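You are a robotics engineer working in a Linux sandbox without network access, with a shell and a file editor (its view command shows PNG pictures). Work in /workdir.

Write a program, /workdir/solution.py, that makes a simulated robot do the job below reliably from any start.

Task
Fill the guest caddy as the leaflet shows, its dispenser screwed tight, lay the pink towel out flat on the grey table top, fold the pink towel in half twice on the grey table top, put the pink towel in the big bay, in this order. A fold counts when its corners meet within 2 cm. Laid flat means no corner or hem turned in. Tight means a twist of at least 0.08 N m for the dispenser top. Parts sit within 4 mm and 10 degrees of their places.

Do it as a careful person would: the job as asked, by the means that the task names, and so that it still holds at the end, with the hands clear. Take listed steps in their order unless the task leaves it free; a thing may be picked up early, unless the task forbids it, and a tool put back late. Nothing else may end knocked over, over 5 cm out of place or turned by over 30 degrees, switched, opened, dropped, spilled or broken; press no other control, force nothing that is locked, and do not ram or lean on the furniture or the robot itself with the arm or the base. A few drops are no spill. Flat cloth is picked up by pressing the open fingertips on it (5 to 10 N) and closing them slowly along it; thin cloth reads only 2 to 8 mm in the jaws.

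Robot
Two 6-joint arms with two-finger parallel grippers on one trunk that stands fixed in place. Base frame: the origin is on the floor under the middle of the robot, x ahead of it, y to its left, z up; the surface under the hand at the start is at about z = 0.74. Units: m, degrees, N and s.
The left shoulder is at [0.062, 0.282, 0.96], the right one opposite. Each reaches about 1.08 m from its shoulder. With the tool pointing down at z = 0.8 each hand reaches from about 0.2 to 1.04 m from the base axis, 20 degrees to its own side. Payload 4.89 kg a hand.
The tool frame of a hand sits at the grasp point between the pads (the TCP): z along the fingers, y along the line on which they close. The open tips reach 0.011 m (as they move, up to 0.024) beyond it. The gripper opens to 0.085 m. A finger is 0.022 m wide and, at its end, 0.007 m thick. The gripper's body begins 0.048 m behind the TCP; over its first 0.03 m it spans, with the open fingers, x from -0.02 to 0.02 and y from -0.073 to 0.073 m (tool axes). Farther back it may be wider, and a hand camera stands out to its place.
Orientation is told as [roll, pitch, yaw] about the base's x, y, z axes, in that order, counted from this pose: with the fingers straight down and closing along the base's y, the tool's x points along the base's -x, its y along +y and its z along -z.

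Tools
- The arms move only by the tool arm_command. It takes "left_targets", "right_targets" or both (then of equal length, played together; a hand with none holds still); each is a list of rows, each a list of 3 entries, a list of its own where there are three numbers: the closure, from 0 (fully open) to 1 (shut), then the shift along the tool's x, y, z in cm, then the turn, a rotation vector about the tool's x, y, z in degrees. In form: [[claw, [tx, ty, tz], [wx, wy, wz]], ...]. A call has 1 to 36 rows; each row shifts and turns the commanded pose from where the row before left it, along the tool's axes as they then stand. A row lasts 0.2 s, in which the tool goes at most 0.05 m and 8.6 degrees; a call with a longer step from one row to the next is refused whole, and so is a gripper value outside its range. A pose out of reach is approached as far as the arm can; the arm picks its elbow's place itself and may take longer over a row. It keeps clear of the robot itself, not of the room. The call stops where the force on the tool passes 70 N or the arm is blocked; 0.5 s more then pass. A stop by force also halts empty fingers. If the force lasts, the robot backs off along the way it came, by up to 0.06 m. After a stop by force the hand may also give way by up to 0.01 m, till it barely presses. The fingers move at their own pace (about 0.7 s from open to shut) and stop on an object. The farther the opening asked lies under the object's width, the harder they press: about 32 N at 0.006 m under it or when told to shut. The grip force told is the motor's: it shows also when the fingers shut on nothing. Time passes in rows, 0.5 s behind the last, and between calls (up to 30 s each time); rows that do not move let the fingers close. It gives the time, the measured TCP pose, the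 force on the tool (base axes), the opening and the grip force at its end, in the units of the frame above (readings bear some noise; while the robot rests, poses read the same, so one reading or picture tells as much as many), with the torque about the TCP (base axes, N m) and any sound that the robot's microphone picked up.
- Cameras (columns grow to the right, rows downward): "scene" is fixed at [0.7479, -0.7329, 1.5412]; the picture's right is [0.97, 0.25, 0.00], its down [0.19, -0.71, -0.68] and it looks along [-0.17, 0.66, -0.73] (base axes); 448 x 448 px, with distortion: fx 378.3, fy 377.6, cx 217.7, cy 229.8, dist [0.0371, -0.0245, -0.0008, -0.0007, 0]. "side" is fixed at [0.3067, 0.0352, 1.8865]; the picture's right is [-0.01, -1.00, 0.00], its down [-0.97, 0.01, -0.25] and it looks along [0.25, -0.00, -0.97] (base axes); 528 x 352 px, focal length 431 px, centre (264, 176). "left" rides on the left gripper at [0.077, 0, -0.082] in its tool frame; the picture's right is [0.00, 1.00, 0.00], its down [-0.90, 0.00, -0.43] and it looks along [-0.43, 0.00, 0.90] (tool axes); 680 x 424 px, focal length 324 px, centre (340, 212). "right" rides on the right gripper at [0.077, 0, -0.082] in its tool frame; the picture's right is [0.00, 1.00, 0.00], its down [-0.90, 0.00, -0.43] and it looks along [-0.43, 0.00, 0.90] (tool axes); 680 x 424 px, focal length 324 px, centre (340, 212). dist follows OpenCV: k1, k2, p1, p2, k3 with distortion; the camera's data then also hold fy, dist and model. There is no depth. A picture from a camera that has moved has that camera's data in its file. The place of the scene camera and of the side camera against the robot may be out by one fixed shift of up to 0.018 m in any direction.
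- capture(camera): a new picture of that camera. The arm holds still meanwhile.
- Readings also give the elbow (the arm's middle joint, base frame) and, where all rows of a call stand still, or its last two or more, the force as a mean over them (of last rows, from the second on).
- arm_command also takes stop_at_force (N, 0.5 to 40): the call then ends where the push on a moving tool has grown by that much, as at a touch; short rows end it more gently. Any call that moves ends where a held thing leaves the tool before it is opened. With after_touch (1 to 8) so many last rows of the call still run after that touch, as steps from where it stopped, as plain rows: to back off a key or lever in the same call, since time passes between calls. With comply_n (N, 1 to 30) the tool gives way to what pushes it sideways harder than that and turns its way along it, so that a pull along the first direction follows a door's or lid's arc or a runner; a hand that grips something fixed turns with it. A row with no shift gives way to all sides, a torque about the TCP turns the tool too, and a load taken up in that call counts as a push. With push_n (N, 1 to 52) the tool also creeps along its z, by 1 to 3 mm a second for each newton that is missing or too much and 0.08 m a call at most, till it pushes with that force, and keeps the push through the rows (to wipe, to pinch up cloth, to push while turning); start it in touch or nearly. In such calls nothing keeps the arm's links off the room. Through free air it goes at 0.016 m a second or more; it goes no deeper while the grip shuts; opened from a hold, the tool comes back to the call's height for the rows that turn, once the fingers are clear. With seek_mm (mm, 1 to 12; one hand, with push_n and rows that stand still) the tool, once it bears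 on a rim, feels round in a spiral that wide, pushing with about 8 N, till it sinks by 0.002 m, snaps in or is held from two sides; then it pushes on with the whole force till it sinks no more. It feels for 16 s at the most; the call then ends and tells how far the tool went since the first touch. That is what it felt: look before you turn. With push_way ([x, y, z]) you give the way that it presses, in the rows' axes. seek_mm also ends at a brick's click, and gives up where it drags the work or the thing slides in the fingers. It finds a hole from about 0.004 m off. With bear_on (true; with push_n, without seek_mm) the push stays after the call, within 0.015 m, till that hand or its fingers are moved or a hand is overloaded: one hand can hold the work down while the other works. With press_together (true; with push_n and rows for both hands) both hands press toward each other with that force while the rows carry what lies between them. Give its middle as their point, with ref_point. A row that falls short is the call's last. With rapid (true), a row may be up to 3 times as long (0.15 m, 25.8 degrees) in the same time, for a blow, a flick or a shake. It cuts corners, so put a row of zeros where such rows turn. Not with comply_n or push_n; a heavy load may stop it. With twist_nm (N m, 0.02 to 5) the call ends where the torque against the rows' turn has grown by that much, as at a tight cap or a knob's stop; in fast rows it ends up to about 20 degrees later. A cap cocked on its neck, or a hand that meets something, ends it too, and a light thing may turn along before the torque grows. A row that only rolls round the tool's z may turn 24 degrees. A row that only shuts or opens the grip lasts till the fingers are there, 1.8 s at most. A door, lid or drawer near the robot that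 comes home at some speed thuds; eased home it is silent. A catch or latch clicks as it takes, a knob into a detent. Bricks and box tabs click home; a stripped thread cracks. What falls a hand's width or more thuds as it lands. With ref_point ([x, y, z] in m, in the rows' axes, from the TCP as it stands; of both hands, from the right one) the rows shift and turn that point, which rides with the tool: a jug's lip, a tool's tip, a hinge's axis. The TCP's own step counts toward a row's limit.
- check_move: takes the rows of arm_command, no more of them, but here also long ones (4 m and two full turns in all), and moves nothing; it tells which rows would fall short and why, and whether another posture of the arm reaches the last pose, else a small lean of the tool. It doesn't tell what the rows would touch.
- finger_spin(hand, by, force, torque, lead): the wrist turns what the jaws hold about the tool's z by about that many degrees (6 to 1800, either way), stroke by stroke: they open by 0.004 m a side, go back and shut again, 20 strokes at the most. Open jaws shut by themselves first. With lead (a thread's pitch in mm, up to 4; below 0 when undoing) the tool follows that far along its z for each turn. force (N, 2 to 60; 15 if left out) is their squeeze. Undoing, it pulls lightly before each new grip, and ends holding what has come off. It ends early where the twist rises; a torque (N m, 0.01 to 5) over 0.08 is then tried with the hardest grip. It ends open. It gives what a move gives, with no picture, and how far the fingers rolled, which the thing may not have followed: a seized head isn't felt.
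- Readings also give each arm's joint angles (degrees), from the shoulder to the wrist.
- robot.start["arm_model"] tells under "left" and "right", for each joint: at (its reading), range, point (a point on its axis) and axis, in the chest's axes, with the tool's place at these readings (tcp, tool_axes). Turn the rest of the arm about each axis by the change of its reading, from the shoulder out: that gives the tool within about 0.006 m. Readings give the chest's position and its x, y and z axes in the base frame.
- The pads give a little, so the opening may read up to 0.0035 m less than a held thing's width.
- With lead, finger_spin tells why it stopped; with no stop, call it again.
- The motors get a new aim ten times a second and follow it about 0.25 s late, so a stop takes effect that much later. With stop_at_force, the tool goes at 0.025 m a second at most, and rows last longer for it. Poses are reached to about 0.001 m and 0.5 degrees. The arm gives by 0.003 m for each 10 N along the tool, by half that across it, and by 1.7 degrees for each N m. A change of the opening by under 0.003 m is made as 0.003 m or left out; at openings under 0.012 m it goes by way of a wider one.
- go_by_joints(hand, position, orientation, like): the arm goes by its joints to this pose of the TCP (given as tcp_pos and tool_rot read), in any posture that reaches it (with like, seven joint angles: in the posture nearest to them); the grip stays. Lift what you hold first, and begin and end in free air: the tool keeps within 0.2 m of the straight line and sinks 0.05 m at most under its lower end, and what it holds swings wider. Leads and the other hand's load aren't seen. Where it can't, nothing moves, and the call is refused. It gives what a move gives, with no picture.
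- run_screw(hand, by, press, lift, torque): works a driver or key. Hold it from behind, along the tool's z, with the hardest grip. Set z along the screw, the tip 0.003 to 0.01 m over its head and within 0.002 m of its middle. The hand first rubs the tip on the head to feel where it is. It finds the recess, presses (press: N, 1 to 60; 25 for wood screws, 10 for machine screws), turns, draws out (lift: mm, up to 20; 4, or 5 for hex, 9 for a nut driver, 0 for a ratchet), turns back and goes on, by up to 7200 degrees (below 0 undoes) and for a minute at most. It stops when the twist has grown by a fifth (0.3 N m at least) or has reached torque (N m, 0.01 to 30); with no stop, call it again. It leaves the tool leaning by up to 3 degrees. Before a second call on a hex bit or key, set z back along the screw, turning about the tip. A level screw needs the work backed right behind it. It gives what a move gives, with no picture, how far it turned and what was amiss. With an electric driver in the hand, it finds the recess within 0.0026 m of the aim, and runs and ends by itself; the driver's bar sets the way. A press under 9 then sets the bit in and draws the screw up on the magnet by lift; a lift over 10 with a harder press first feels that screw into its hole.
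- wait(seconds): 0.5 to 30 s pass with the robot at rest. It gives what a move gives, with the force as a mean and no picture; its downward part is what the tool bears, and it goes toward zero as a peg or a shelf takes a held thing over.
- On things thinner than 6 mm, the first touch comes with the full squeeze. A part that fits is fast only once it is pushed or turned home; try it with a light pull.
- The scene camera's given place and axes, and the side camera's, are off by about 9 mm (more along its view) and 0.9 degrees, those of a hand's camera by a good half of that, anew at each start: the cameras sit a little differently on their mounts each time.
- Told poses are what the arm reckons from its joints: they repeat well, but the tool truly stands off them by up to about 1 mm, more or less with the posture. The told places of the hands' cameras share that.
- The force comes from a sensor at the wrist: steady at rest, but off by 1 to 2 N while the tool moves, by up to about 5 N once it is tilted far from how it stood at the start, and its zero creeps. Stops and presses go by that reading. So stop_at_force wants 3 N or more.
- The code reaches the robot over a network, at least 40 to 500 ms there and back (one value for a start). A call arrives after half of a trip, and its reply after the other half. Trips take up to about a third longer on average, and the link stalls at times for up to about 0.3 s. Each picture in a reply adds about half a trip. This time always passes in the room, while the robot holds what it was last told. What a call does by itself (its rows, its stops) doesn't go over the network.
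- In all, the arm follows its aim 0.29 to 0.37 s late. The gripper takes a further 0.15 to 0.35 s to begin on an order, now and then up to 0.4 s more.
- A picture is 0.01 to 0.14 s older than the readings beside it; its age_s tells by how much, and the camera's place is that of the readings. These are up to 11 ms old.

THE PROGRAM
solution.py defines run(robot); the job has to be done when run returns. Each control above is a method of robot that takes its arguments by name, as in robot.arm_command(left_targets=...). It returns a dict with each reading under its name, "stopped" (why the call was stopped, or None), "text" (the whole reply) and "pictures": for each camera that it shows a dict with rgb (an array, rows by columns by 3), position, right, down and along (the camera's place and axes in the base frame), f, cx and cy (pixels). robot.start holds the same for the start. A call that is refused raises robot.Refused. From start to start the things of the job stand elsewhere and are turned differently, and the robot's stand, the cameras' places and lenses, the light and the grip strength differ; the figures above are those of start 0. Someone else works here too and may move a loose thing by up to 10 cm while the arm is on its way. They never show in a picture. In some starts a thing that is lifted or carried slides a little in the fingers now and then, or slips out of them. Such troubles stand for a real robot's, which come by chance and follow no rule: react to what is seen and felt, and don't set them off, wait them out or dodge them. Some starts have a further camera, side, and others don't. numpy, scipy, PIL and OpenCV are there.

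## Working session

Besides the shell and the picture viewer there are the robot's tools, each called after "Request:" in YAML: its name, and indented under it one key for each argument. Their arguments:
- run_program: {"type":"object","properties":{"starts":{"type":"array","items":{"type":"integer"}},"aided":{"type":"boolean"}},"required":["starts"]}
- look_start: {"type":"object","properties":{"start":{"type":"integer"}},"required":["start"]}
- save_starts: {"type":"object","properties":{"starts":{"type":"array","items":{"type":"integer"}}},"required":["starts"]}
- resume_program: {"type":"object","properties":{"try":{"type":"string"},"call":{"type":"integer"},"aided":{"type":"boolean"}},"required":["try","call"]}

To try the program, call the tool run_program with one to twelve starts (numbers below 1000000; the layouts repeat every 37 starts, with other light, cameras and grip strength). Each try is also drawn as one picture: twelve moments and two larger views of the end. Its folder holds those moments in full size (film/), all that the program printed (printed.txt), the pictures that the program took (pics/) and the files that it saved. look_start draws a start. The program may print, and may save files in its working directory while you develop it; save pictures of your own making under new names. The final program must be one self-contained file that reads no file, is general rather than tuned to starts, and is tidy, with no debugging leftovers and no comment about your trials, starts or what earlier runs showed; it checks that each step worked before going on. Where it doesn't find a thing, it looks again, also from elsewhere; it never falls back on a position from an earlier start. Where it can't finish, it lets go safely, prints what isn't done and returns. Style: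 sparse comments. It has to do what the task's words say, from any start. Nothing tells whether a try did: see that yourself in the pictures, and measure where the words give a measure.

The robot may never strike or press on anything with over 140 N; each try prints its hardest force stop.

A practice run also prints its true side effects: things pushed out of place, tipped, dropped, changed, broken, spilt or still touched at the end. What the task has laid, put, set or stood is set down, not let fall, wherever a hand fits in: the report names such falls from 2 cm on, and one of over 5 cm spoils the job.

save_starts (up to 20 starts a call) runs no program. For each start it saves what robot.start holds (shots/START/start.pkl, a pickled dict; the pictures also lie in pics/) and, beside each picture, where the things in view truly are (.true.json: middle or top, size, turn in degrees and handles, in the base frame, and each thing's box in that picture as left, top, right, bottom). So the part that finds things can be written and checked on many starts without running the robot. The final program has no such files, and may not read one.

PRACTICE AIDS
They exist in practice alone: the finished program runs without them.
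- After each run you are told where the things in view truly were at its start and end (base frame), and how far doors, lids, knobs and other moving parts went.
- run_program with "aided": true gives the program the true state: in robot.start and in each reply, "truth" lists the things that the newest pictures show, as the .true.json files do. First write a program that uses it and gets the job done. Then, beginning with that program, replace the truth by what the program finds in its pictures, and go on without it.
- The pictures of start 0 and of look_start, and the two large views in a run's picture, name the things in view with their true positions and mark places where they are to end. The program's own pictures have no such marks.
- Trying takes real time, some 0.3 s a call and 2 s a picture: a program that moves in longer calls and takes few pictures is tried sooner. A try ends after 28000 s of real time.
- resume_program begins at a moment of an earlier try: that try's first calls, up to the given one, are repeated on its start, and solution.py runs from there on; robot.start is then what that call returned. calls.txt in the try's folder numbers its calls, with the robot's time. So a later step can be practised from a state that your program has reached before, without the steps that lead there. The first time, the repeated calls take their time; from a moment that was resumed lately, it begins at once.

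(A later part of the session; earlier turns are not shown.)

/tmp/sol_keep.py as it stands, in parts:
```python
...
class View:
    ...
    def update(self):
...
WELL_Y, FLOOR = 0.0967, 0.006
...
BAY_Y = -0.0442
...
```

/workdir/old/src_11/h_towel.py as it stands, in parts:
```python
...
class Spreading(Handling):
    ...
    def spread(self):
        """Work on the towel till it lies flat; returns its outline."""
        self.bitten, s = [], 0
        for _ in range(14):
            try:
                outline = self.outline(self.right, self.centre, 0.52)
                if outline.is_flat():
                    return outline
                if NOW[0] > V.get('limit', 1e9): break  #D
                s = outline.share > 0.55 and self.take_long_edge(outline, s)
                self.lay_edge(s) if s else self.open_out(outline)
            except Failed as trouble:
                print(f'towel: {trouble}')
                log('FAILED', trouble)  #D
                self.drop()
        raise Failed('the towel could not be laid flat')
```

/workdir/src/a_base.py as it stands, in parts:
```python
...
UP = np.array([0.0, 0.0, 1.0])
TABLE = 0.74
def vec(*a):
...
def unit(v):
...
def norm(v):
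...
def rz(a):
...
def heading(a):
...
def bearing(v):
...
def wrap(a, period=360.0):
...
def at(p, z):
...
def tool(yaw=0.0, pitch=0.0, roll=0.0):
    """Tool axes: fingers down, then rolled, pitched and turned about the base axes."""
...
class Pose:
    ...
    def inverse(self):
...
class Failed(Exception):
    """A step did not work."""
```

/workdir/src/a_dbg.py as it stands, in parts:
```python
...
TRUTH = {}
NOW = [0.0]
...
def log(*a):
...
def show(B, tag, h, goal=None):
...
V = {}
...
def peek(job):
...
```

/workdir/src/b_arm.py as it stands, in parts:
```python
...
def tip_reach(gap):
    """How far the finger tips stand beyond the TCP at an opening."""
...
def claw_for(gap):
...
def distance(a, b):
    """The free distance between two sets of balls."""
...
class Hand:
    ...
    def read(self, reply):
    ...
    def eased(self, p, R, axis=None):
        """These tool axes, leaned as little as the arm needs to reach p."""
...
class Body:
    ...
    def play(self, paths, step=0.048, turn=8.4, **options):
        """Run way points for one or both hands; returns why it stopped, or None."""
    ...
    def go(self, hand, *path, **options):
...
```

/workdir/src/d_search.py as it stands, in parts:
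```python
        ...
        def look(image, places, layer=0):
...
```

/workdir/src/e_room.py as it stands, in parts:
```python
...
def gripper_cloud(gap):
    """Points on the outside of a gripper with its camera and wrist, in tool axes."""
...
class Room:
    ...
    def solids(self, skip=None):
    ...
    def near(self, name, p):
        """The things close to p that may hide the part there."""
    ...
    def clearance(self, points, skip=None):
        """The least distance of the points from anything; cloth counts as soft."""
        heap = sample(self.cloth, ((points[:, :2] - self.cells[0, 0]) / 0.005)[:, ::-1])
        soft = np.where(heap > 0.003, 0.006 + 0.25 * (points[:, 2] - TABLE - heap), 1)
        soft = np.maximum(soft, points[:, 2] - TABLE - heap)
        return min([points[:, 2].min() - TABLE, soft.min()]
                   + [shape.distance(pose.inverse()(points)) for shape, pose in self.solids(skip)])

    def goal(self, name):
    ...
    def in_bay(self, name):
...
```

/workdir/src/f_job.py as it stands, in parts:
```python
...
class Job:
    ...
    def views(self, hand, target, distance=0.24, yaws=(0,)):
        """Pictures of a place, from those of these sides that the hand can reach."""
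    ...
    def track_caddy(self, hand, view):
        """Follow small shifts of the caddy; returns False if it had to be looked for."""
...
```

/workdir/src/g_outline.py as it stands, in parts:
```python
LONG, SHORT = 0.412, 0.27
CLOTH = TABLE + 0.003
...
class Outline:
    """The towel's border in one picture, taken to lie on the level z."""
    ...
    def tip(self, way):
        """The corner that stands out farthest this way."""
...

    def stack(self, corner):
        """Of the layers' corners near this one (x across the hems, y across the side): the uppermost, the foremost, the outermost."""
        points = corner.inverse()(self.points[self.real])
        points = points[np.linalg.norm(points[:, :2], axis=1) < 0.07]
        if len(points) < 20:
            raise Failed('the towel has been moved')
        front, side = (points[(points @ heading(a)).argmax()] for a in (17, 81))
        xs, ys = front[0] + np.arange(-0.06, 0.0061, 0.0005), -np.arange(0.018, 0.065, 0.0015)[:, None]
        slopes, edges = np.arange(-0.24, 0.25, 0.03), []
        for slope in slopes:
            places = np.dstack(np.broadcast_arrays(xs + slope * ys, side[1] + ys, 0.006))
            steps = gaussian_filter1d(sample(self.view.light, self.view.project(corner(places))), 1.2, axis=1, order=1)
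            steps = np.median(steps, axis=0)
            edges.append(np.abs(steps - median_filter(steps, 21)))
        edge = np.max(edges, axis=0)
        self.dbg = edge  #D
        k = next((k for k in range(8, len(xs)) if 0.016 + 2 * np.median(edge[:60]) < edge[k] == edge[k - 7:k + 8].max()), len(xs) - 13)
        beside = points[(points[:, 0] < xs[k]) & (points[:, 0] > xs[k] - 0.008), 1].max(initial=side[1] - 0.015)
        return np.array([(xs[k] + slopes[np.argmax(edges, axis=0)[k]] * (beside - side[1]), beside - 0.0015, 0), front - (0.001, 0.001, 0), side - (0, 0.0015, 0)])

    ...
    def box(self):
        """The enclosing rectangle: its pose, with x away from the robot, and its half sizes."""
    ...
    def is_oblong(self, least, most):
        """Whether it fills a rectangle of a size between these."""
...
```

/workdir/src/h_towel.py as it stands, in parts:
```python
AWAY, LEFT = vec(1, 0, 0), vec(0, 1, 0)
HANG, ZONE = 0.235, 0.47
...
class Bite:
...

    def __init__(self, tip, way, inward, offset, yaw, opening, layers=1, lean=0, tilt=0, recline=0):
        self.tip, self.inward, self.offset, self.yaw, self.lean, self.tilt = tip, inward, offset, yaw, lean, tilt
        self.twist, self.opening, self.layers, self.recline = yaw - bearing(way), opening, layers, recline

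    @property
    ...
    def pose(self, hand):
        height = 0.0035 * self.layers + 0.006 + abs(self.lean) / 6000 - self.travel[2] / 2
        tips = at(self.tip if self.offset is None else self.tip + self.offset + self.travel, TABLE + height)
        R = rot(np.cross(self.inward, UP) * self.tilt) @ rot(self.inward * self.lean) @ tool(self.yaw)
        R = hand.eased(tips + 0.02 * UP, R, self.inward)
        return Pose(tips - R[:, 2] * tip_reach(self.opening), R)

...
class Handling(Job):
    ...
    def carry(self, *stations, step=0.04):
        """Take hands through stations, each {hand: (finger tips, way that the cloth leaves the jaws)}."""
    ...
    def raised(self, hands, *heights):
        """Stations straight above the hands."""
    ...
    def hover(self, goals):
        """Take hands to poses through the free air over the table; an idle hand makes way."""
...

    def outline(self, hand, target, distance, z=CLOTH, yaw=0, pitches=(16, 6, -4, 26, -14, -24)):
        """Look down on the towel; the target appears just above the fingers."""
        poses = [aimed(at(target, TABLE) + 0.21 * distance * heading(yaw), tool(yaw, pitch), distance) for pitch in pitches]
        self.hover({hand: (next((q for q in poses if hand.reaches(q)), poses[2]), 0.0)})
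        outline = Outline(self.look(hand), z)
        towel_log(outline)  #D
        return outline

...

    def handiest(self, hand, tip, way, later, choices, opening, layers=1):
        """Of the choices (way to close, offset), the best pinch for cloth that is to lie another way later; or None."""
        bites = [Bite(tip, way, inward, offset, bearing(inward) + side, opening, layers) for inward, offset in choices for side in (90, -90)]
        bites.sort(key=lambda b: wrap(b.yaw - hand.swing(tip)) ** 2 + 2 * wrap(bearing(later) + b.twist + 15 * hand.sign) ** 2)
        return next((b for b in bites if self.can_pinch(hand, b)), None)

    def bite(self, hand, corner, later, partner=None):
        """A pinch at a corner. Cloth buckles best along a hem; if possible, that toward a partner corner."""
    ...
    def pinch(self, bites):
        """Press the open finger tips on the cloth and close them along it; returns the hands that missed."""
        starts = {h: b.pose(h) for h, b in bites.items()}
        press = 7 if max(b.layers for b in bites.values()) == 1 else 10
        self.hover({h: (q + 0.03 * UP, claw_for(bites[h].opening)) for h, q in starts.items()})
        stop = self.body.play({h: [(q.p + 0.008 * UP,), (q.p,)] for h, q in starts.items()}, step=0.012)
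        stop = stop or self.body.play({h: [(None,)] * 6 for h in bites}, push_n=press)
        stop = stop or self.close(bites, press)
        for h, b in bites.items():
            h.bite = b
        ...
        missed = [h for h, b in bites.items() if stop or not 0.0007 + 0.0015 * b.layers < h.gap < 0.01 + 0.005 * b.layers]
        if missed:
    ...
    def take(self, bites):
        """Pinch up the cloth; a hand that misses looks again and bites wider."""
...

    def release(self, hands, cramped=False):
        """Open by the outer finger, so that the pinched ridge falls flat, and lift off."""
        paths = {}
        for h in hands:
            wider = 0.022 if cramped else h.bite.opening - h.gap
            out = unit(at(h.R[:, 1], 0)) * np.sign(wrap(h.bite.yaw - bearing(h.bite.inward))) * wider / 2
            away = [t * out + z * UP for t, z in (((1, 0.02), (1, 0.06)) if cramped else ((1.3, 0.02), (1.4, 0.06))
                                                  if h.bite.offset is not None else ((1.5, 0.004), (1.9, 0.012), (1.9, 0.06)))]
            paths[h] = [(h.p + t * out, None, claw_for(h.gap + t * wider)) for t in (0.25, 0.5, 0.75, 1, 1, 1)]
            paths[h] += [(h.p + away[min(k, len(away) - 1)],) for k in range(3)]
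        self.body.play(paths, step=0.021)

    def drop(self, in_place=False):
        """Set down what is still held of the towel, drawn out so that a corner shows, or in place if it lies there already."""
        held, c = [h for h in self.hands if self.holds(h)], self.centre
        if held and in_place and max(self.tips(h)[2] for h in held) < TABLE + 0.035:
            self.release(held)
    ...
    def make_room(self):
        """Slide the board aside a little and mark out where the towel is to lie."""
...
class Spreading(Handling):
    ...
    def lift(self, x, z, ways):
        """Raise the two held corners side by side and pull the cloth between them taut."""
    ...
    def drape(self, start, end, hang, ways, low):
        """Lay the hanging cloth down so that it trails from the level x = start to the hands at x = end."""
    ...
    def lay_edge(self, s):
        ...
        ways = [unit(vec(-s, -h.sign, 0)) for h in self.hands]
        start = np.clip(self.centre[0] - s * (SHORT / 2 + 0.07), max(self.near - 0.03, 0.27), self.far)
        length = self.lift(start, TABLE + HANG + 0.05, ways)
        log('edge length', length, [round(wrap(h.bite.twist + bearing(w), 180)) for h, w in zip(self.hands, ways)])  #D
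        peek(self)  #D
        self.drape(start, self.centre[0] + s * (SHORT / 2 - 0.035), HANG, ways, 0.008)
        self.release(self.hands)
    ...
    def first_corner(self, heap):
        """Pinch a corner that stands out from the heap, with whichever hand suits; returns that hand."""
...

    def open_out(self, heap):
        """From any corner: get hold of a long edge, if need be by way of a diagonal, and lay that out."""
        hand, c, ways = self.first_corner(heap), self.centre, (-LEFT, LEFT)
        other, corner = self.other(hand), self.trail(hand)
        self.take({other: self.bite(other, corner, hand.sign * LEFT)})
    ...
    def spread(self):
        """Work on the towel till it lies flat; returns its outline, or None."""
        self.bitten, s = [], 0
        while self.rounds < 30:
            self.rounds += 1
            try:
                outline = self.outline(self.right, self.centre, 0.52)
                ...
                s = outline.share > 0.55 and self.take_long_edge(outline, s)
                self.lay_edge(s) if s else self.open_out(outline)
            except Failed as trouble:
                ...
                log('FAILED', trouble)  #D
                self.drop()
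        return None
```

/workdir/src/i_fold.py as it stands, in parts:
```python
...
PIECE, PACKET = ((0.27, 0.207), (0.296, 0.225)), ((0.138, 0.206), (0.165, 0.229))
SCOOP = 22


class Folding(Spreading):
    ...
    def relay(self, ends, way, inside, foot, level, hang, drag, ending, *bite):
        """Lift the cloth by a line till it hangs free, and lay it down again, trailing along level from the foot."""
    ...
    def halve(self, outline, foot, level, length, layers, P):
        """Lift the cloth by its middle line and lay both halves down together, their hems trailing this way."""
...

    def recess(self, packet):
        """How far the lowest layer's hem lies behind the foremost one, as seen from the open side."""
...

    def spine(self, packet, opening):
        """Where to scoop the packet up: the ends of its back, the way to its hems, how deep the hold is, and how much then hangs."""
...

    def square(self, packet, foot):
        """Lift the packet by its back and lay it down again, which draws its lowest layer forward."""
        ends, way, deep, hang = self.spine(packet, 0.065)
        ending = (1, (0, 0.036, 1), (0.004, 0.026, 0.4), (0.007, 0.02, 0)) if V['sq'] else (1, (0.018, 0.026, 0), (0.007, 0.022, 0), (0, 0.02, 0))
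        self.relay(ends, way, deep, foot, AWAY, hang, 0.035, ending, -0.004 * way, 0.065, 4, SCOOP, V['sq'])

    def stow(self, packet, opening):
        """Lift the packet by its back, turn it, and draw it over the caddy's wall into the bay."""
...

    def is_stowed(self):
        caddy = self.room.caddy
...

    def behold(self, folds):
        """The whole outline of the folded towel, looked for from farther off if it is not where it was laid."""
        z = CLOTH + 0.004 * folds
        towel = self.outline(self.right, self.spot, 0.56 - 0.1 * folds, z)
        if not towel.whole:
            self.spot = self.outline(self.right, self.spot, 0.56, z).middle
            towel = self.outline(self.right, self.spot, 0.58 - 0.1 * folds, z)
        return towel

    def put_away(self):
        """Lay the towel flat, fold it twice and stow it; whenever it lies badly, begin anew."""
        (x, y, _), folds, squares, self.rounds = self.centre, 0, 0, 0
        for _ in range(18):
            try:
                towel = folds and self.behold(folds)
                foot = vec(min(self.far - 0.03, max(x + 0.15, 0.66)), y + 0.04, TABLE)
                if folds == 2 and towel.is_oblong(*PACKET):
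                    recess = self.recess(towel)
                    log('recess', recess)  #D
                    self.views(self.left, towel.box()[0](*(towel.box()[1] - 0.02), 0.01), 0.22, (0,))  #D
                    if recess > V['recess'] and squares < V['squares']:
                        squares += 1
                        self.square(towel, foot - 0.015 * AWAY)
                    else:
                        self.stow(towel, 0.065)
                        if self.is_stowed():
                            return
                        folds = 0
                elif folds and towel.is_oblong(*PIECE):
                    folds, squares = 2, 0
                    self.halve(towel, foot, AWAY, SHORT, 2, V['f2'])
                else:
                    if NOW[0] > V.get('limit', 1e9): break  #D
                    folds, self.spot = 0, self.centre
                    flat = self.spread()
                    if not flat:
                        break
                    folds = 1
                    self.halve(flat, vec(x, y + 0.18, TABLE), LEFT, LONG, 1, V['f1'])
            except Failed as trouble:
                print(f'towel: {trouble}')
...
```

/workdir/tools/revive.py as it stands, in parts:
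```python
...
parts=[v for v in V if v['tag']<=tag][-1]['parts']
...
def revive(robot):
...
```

View /workdir/v/a.png

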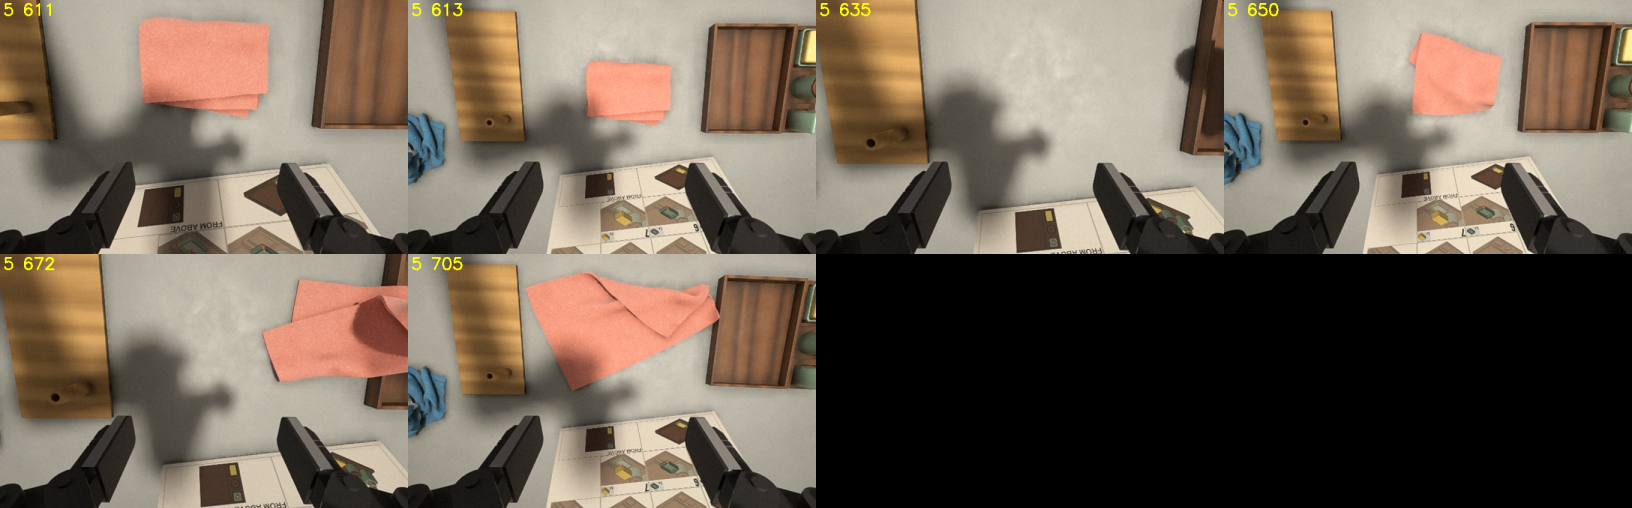

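```bash
cd /workdir; cp -r src old/src_15; python - <<'E'
def sub(f,a,b):
    s=open(f).read(); assert s.count(a)==1,(f,a,s.count(a)); open(f,'w').write(s.replace(a,b))
def between(f,a,b,new):
    s=open(f).read(); i=s.index(a); j=s.index(b,i) if b else len(s); open(f,'w').write(s[:i]+new+s[j:])
H='src/h_towel.py'
sub('src/e_room.py','''        return min([points[:, 2].min() - TABLE, soft.min()]
                   + [shape.distance(pose.inverse()(points)) for shape, pose in self.solids(skip)])
''','''        return min(points[:, 2].min() - TABLE, soft.min(), self.leeway(points, skip))

    def leeway(self, points, skip=None):
        """The least distance of the points from the solid things on the table."""
        return min([0.03] + [shape.distance(pose.inverse()(points)) for shape, pose in self.solids(skip)])
''')
sub(H,"layers=1, lean=0, tilt=0, recline=0):\n        self.tip,","layers=1, lean=0, tilt=0, recline=0, level=TABLE):\n        self.tip,")
sub(H,"""        self.twist, self.opening, self.layers, self.recline = yaw - bearing(way), opening, layers, recline
""","""        self.twist, self.opening, self.layers, self.recline, self.level = yaw - bearing(way), opening, layers, recline, level
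""")
sub(H,"self.tip + self.offset + self.travel, TABLE + height)","self.tip + self.offset + self.travel, self.level + height)")
sub(H,"""pitches=(16, 6, -4, 26, -14, -24)):
""","""pitches=(16, 6, -4, 26, -14, -24), radius=0.6):
""")
sub(H,"Outline(self.look(hand), z)","Outline(self.look(hand), z, target, radius)")
sub(H,"choices, opening, layers=1):","choices, opening, level=TABLE):")
sub(H,"bearing(inward) + side, opening, layers) for","bearing(inward) + side, opening, level=level) for")
sub(H,"""        press = 7 if max(b.layers for b in bites.values()) == 1 else 10
""","""        press = max(10 if b.layers > 1 else 7 if b.level == TABLE else V['top'] for b in bites.values())
""")
sub(H,"""        stop = self.body.play({h: [(q.p + 0.008 * UP,), (q.p,)] for h, q in starts.items()}, step=0.012)
        stop = stop or self.body.play({h: [(None,)] * 6 for h in bites}, push_n=press)
""","""        self.body.play({h: [(q.p,)] for h, q in starts.items()}, step=0.005, stop_at_force=16)
        stop = self.body.play({h: [(None,)] * 6 for h in bites}, push_n=press)
""")
between(H,"    def release(self","    def drop(",'''    def release(self, hands, cramped=False):
        """Open by the outer finger as far as there is room, so that the pinched ridge falls flat, and lift off."""
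        paths = {}
        for h in hands:
            wider = 0.022 if cramped else h.bite.opening - h.gap
            out = unit(at(h.R[:, 1], 0)) * np.sign(wrap(h.bite.yaw - bearing(h.bite.inward))) * wider / 2
            away = (((1, 0.02), (1, 0.06), (1, 0.06)) if cramped else ((1.3, 0.02), (1.4, 0.06), (1.4, 0.06))
                    if h.bite.offset is not None else ((1.5, 0.004), (1.9, 0.012), (1.9, 0.06)))
            cloud = h.pose(gripper_cloud(round(h.gap + wider, 3)))
            share = next((s for s in (1, 0.6, 0.2, -0.3) if self.room.leeway(cloud + s * away[0][0] * out + 0.002 * UP) > 0.001), -0.6)
            if share < 1: log('release', h.side, share)  #D
            paths[h] = [(h.p + t * share * out, None, claw_for(h.gap + t * wider)) for t in (0.25, 0.5, 0.75, 1, 1, 1)]
            paths[h] += [(h.p + t * share * out + z * UP,) for t, z in away]
        self.body.play(paths, step=0.021)

''')
between(H,"        start = np.clip(self.centre[0] - s * (SHORT","        length = self.lift(start",'''        start = np.clip(self.centre[0] - s * (SHORT / 2 + 0.07), max(self.near - 0.03, 0.24), self.far)
        end = min(start + s * max(0.255, SHORT / 2 - 0.035 + abs(self.centre[0] - start)), self.far - 0.05)
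''')
sub(H,"self.drape(start, self.centre[0] + s * (SHORT / 2 - 0.035), HANG, ways, 0.008)","self.drape(start, end, HANG, ways, 0.008)")
sub(H,'''    def open_out(self, heap):
        """From any corner: get hold of a long edge, if need be by way of a diagonal, and lay that out."""
        hand, c, ways = self.first_corner(heap), self.centre, (-LEFT, LEFT)
''','''    def open_out(self, hand):
        """From any corner in this hand: get hold of a long edge, if need be by way of a diagonal, and lay that out."""
        c, ways = self.centre, (-LEFT, LEFT)
''')
sub(H,"self.open_out(outline)","self.open_out(self.first_corner(outline))")
between('src/i_fold.py',"    def recess(self","    def spine(",'''    def top_corners(self, corner):
        """The uppermost, the foremost and the outermost of the layers' corners at this pose, as seen from above."""
        return corner(self.outline(self.left, corner.p, 0.235, corner.p[2], radius=0.2).stack(corner))

    def bottom_corner(self, corner):
        """The lowest layer's corner, as seen from the open side."""
        side = self.outline(self.left, corner.p, 0.27, CLOTH, corner.yaw - 90, (-33, -22, -10), 0.2)
        return side.near(corner, 75) + (0.002, -0.0015, 0) @ corner.R.T

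    def unfold(self, corner):
        """Take the folded towel by its uppermost corner, at this pose, and let it fall open."""
        hand, hems = self.left, -corner.R.T[:2]
        choices = [(a, 0.011 * a + 0.02 * b) for a, b in (hems, hems[::-1])]
        self.take({hand: self.handiest(hand, corner.p, unit(hems.sum(axis=0)), -LEFT, choices, V['peel'], corner.p[2])})
        self.carry(*self.raised([hand], 0.04), step=0.02)
        peek(self)  #D
        self.open_out(hand) if hand.gap < 0.0056 else self.drop()

''')
between('src/i_fold.py',"    def square(self","    def stow(",'''    def square(self, packet, foot):
        """Lift the packet by its back and lay it down again, which draws its lowest layer forward."""
        ends, way, deep, hang = self.spine(packet, V['sqo'])
        ending = (1, (0, 0.036, 1), (0.004, 0.026, 0.4), (0.007, 0.02, 0))
        self.relay(ends, way, deep, foot, AWAY, hang, 0.035, ending, -0.004 * way, V['sqo'], 4, SCOOP, V['sq'])

''')
between('src/i_fold.py',"    def is_stowed(self","    def behold(",'''    def in_bay(self):
        """The pose of the packet's open corner in the bay, and how far its back lies from the wall."""
        caddy, z = self.room.caddy, TABLE + FLOOR + STACK
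        towel = self.outline(self.left, caddy(0, BAY_Y - 0.02, 0), 0.4, z, radius=0.3)
        points = caddy.inverse()(towel.points)
        inside = (np.abs(points[:, :2] - (0, BAY_Y)) < (0.135, 0.101)).all(axis=1)
        log('stowed', inside.mean(), towel.share, points.min(axis=0), points.max(axis=0))  #D
        if inside.mean() < 0.85 or not 0.22 < towel.share < 0.34:
            raise Failed('the towel does not lie in the bay')
        corner = towel.tip(caddy.R @ heading(-45)).tip + caddy.R @ (-0.003, 0.006, 0)
        return Pose(corner, caddy.R @ rz(-90)), max(0, BAY_Y + 0.089 - np.median(points[(points[:, 0] > 0.03) & (points[:, 0] < 0.09) & (points[:, 1] > 0), 1]))

    def jog(self, top, slack):
        """With a finger in the bay, push the hems that stand out back to the line of the uppermost one."""
        hand, caddy = self.left, self.room.caddy
        x, y, _ = caddy.inverse()(top)
        start = caddy(x - 0.035, BAY_Y - 0.087 - 0.025, FLOOR + 0.0015 + tip_reach(0.05))
        R = hand.eased(start, tool(caddy.yaw), caddy.R[:, 1])
        start += (-UP - R[:, 2]) * tip_reach(0.05)
        self.hover({hand: (Pose(start + 0.04 * UP, R), claw_for(0.05))})
        self.body.go(hand, (start,), step=0.005, stop_at_force=4)
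        show(self.body, 'jog', hand, start)  #D
        way = min(0.036, y + slack - (BAY_Y - 0.087 + 0.009) - V['short']) * caddy.R[:, 1]
        self.body.go(hand, (hand.p + way,), (None,), step=0.004, stop_at_force=4)
        show(self.body, 'jog', hand, start); peek(self)  #D
        self.body.go(hand, (hand.p - 0.006 * unit(way),), (hand.p - 0.006 * unit(way) + 0.05 * UP,), step=0.02)

''')
between('src/i_fold.py',"    def behold(",None,'''    def behold(self, folds):
        """The whole outline of the folded towel, looked for from farther off if it is not where it was laid."""
        z = CLOTH + 0.004 * folds
        try:
            towel = self.outline(self.right, self.spot, 0.56 - 0.1 * folds, z)
        except Failed:
            towel = None
        if not (towel and towel.whole):
            self.spot = self.outline(self.right, self.centre, 0.56, z).middle
            towel = self.outline(self.right, self.spot, 0.58 - 0.1 * folds, z)
        return towel

    def open_corner(self, towel, height):
        """The pose of the folded towel's far left corner."""
        pose = towel.box()[0]
        return Pose(at(towel.tip(pose.R @ heading(45)).tip - pose.R @ (0.006, 0.003, 0), TABLE + height), pose.R)

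    def fold(self, foot):
        """Lay the towel flat and fold it twice; returns the packet."""
        x, y, _ = self.centre
        self.halve(self.spread(), vec(x, y + 0.18, TABLE), LEFT, LONG, 1, V['f1'])
        towel = self.behold(1)
        for _ in range(2):
            if not towel.is_oblong(*PIECE):
                break
            try:
                self.halve(towel, foot, AWAY, SHORT, 2, V['f2'])
                return self.behold(2)
            except Failed as trouble:
                print(f'towel: {trouble}')
                log('FAILED', trouble)  #D
                self.drop(in_place=True)
            towel = self.behold(1)
        if towel.share < 0.6:
            self.loose = self.open_corner(towel, 0.006)
        raise Failed('the first fold does not lie well')

    def trim(self, packet, foot, enough):
        """Lay the packet anew as long as that may bring its corners together; returns it and how far they are apart."""
        for k in range(4):
            if not packet.is_oblong(*PACKET):
                raise Failed('the second fold does not lie well')
            corner = self.open_corner(packet, STACK)
            top, front, side = self.top_corners(corner)
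            bottom = self.bottom_corner(corner)
            apart, self.loose = widest(top, front, side, bottom), Pose(top, corner.R)
            log('APART table', k, apart * 1000, (corner.inverse()([top, front, side, bottom])[:, :2] * 1000).round(), true_corners())  #D
            if apart < enough or k == 3 or widest(top, front) > enough + 0.006 or (front - bottom) @ corner.R[:, 0] < 0.007:
                return packet, apart
            self.loose = None
            self.square(packet, foot - 0.015 * AWAY)
            packet = self.behold(2)

    def put_in(self, packet, enough):
        """Stow the packet and even up its hems; returns how far its corners are apart then."""
        self.loose = None
        for view in self.views(self.left, self.room.caddy(0, BAY_Y - 0.03, 0), 0.3):
            self.track_caddy(self.left, view)
        self.stow(packet, V['sto'])
        for k in range(3):
            corner, slack = self.in_bay()
            top, front, side = self.top_corners(corner)
            apart, self.loose = widest(top, front, side), Pose(top, corner.R)
            log('APART bay', k, apart * 1000, (corner.inverse()([top, front, side])[:, :2] * 1000).round(), slack, true_corners())  #D
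            if apart < enough or k == 2:
                return apart
            self.jog(top, slack)

    def put_away(self):
        """Lay the towel flat, fold it twice and stow it; whenever its corners do not meet, open it and begin anew."""
        self.rounds, self.loose = 0, None
        foot = vec(min(self.far - 0.03, max(self.centre[0] + 0.15, 0.66)), self.centre[1] + 0.04, TABLE)
        for left in range(TRIES, 0, -1):
            if NOW[0] > V.get('limit', 1e9): break  #D
            attempt(left)  #D
            try:
                self.reopen()
                packet, apart = self.trim(self.fold(foot), foot, MEET)
                if apart < MEET or left == 1:
                    apart = max(apart, self.put_in(packet, MEET))
                    if apart < MEET + V.get('never', 0):
                        return
                raise Failed(f'its corners lie {apart * 1000:.0f} mm apart')
            except Failed as trouble:
                print(f'towel: {trouble}')
                log('FAILED', trouble)  #D
                self.drop()
        raise Failed('the towel is not folded well and in the bay')

    def reopen(self):
        try:
            if self.loose:
                self.unfold(self.loose)
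        except Failed as trouble:
            print(f'towel: {trouble}')
            log('FAILED', trouble)  #D
            self.drop()
        self.loose = None
''')
sub('src/i_fold.py',"SCOOP = 22\n","""SCOOP, STACK, MEET, TRIES = 22, 0.019, 0.0195, 8


def widest(*points):
    return max(norm((a - b)[:2]) for a, b in itertools.combinations(points, 2))
""")
sub(H,'''returns its outline, or None."""
        self.bitten, s = [], 0
        while self.rounds < 30:
            self.rounds += 1
''','''returns its outline."""
        self.bitten, s = [], 0
        for _ in range(10):
''')
sub(H,"""                self.drop()
        return None""","""                self.drop()
        raise Failed('it does not lie flat')""")
sub('src/i_fold.py',"self.rounds, self.loose = 0, None","self.loose = None")
G='src/g_outline.py'
between(G,"        points = corner.inverse()(self.points[self.real])\n        points = points[np.linalg","        xs, ys = front[0]",'''        points = corner.inverse()(self.points[self.real])
        front, side = (corner.inverse()(self.near(corner, a)) for a in (17, 81))
''')
sub(G,"    def stack(self, corner):",'''    def near(self, corner, turn):
        """Of the border near a pose, the point that stands out farthest at this bearing from its x."""
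        points = self.points[self.real & (np.linalg.norm((self.points - corner.p)[:, :2], axis=1) < 0.07)]
        if len(points) < 20:
            raise Failed('the towel has been moved')
        return points[(points @ (corner.R @ heading(turn))).argmax()]

    def stack(self, corner):''')
open('src/a_dbg.py','a').write('''def true_corners():
    t = TRUTH.get('pink towel')
    if not t: return ''
    c = np.array(t['own_corners']); D = np.linalg.norm((c[:, None] - c[None])[..., :2], axis=2) * 1000
    return 'TRUE adj %.0f max %.0f' % (max(D[i, i - 1] for i in range(4)), D.max())
def attempt(left): pass
''')
E
cat > src/x_res.py <<'E'

def run(robot):
    job = revive(robot)
    V.update(top=5, peel=0.036, short=0.004, sq=-25, sqo=0.065, sto=0.065, bay=-40, limit=1e9,
             f1=dict(open=0.047, bias=0.001, drag=0.04, low=0.004, aside=(0.018, -0.018), recline=60),
             f2=dict(open=0.05, bias=0.002, drag=0.05, low=0.012, aside=(0.022, -0.031), recline=45))
    job.room.parts.clear()
    job.make_room()
    for k in range(3):
        corner, slack = job.in_bay()
        top, front, side = job.top_corners(corner)
        log('APART bay', k, widest(top, front, side) * 1000, (corner.inverse()([top, front, side])[:, :2] * 1000).round(), slack, true_corners())
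        if k < 2: job.jog(top, slack)
    job.loose = Pose(top, corner.R)
    job.reopen()
    job.outline(job.right, job.centre, 0.52)
E
python tools/revive.py 026_start70; tools/build.sh src/x_state.py src/x_res.py
```

```text
(no output)
```

```bash
cd /workdir; ls; ls src; wc -l src/*.py; ls runs 2>/dev/null | tail -20
```

```text
__pycache__
log.txt
old
pics
runs
shots
solution.py
src
start.pkl
start0
tools
v
a_base.py
a_dbg.py
b_arm.py
c_view.py
d_models.py
d_search.py
e_room.py
f_job.py
g_fill.py
g_outline.py
h_towel.py
i_fold.py
j_run.py
x_all.py
x_f1.py
x_fold.py
x_k.py
x_probe.py
x_res.py
x_state.py
x_towel.py
    97 src/a_base.py
    57 src/a_dbg.py
   185 src/b_arm.py
   279 src/c_view.py
    50 src/d_models.py
   159 src/d_search.py
   153 src/e_room.py
   186 src/f_job.py
   265 src/g_fill.py
   124 src/g_outline.py
   378 src/h_towel.py
   263 src/i_fold.py
    38 src/j_run.py
    16 src/x_all.py
    38 src/x_f1.py
    23 src/x_fold.py
     1 src/x_k.py
    18 src/x_probe.py
    16 src/x_res.py
    18 src/x_state.py
    20 src/x_towel.py
  2384 total
027_start33
027_start53
027_start54
027_start70
027_start90
027_start91
028_start0
028_start12
028_start14
028_start15
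028_start16
028_start17
028_start21
028_start27
028_start3
028_start33
028_start5
028_start9
029_start27
030_start17
```

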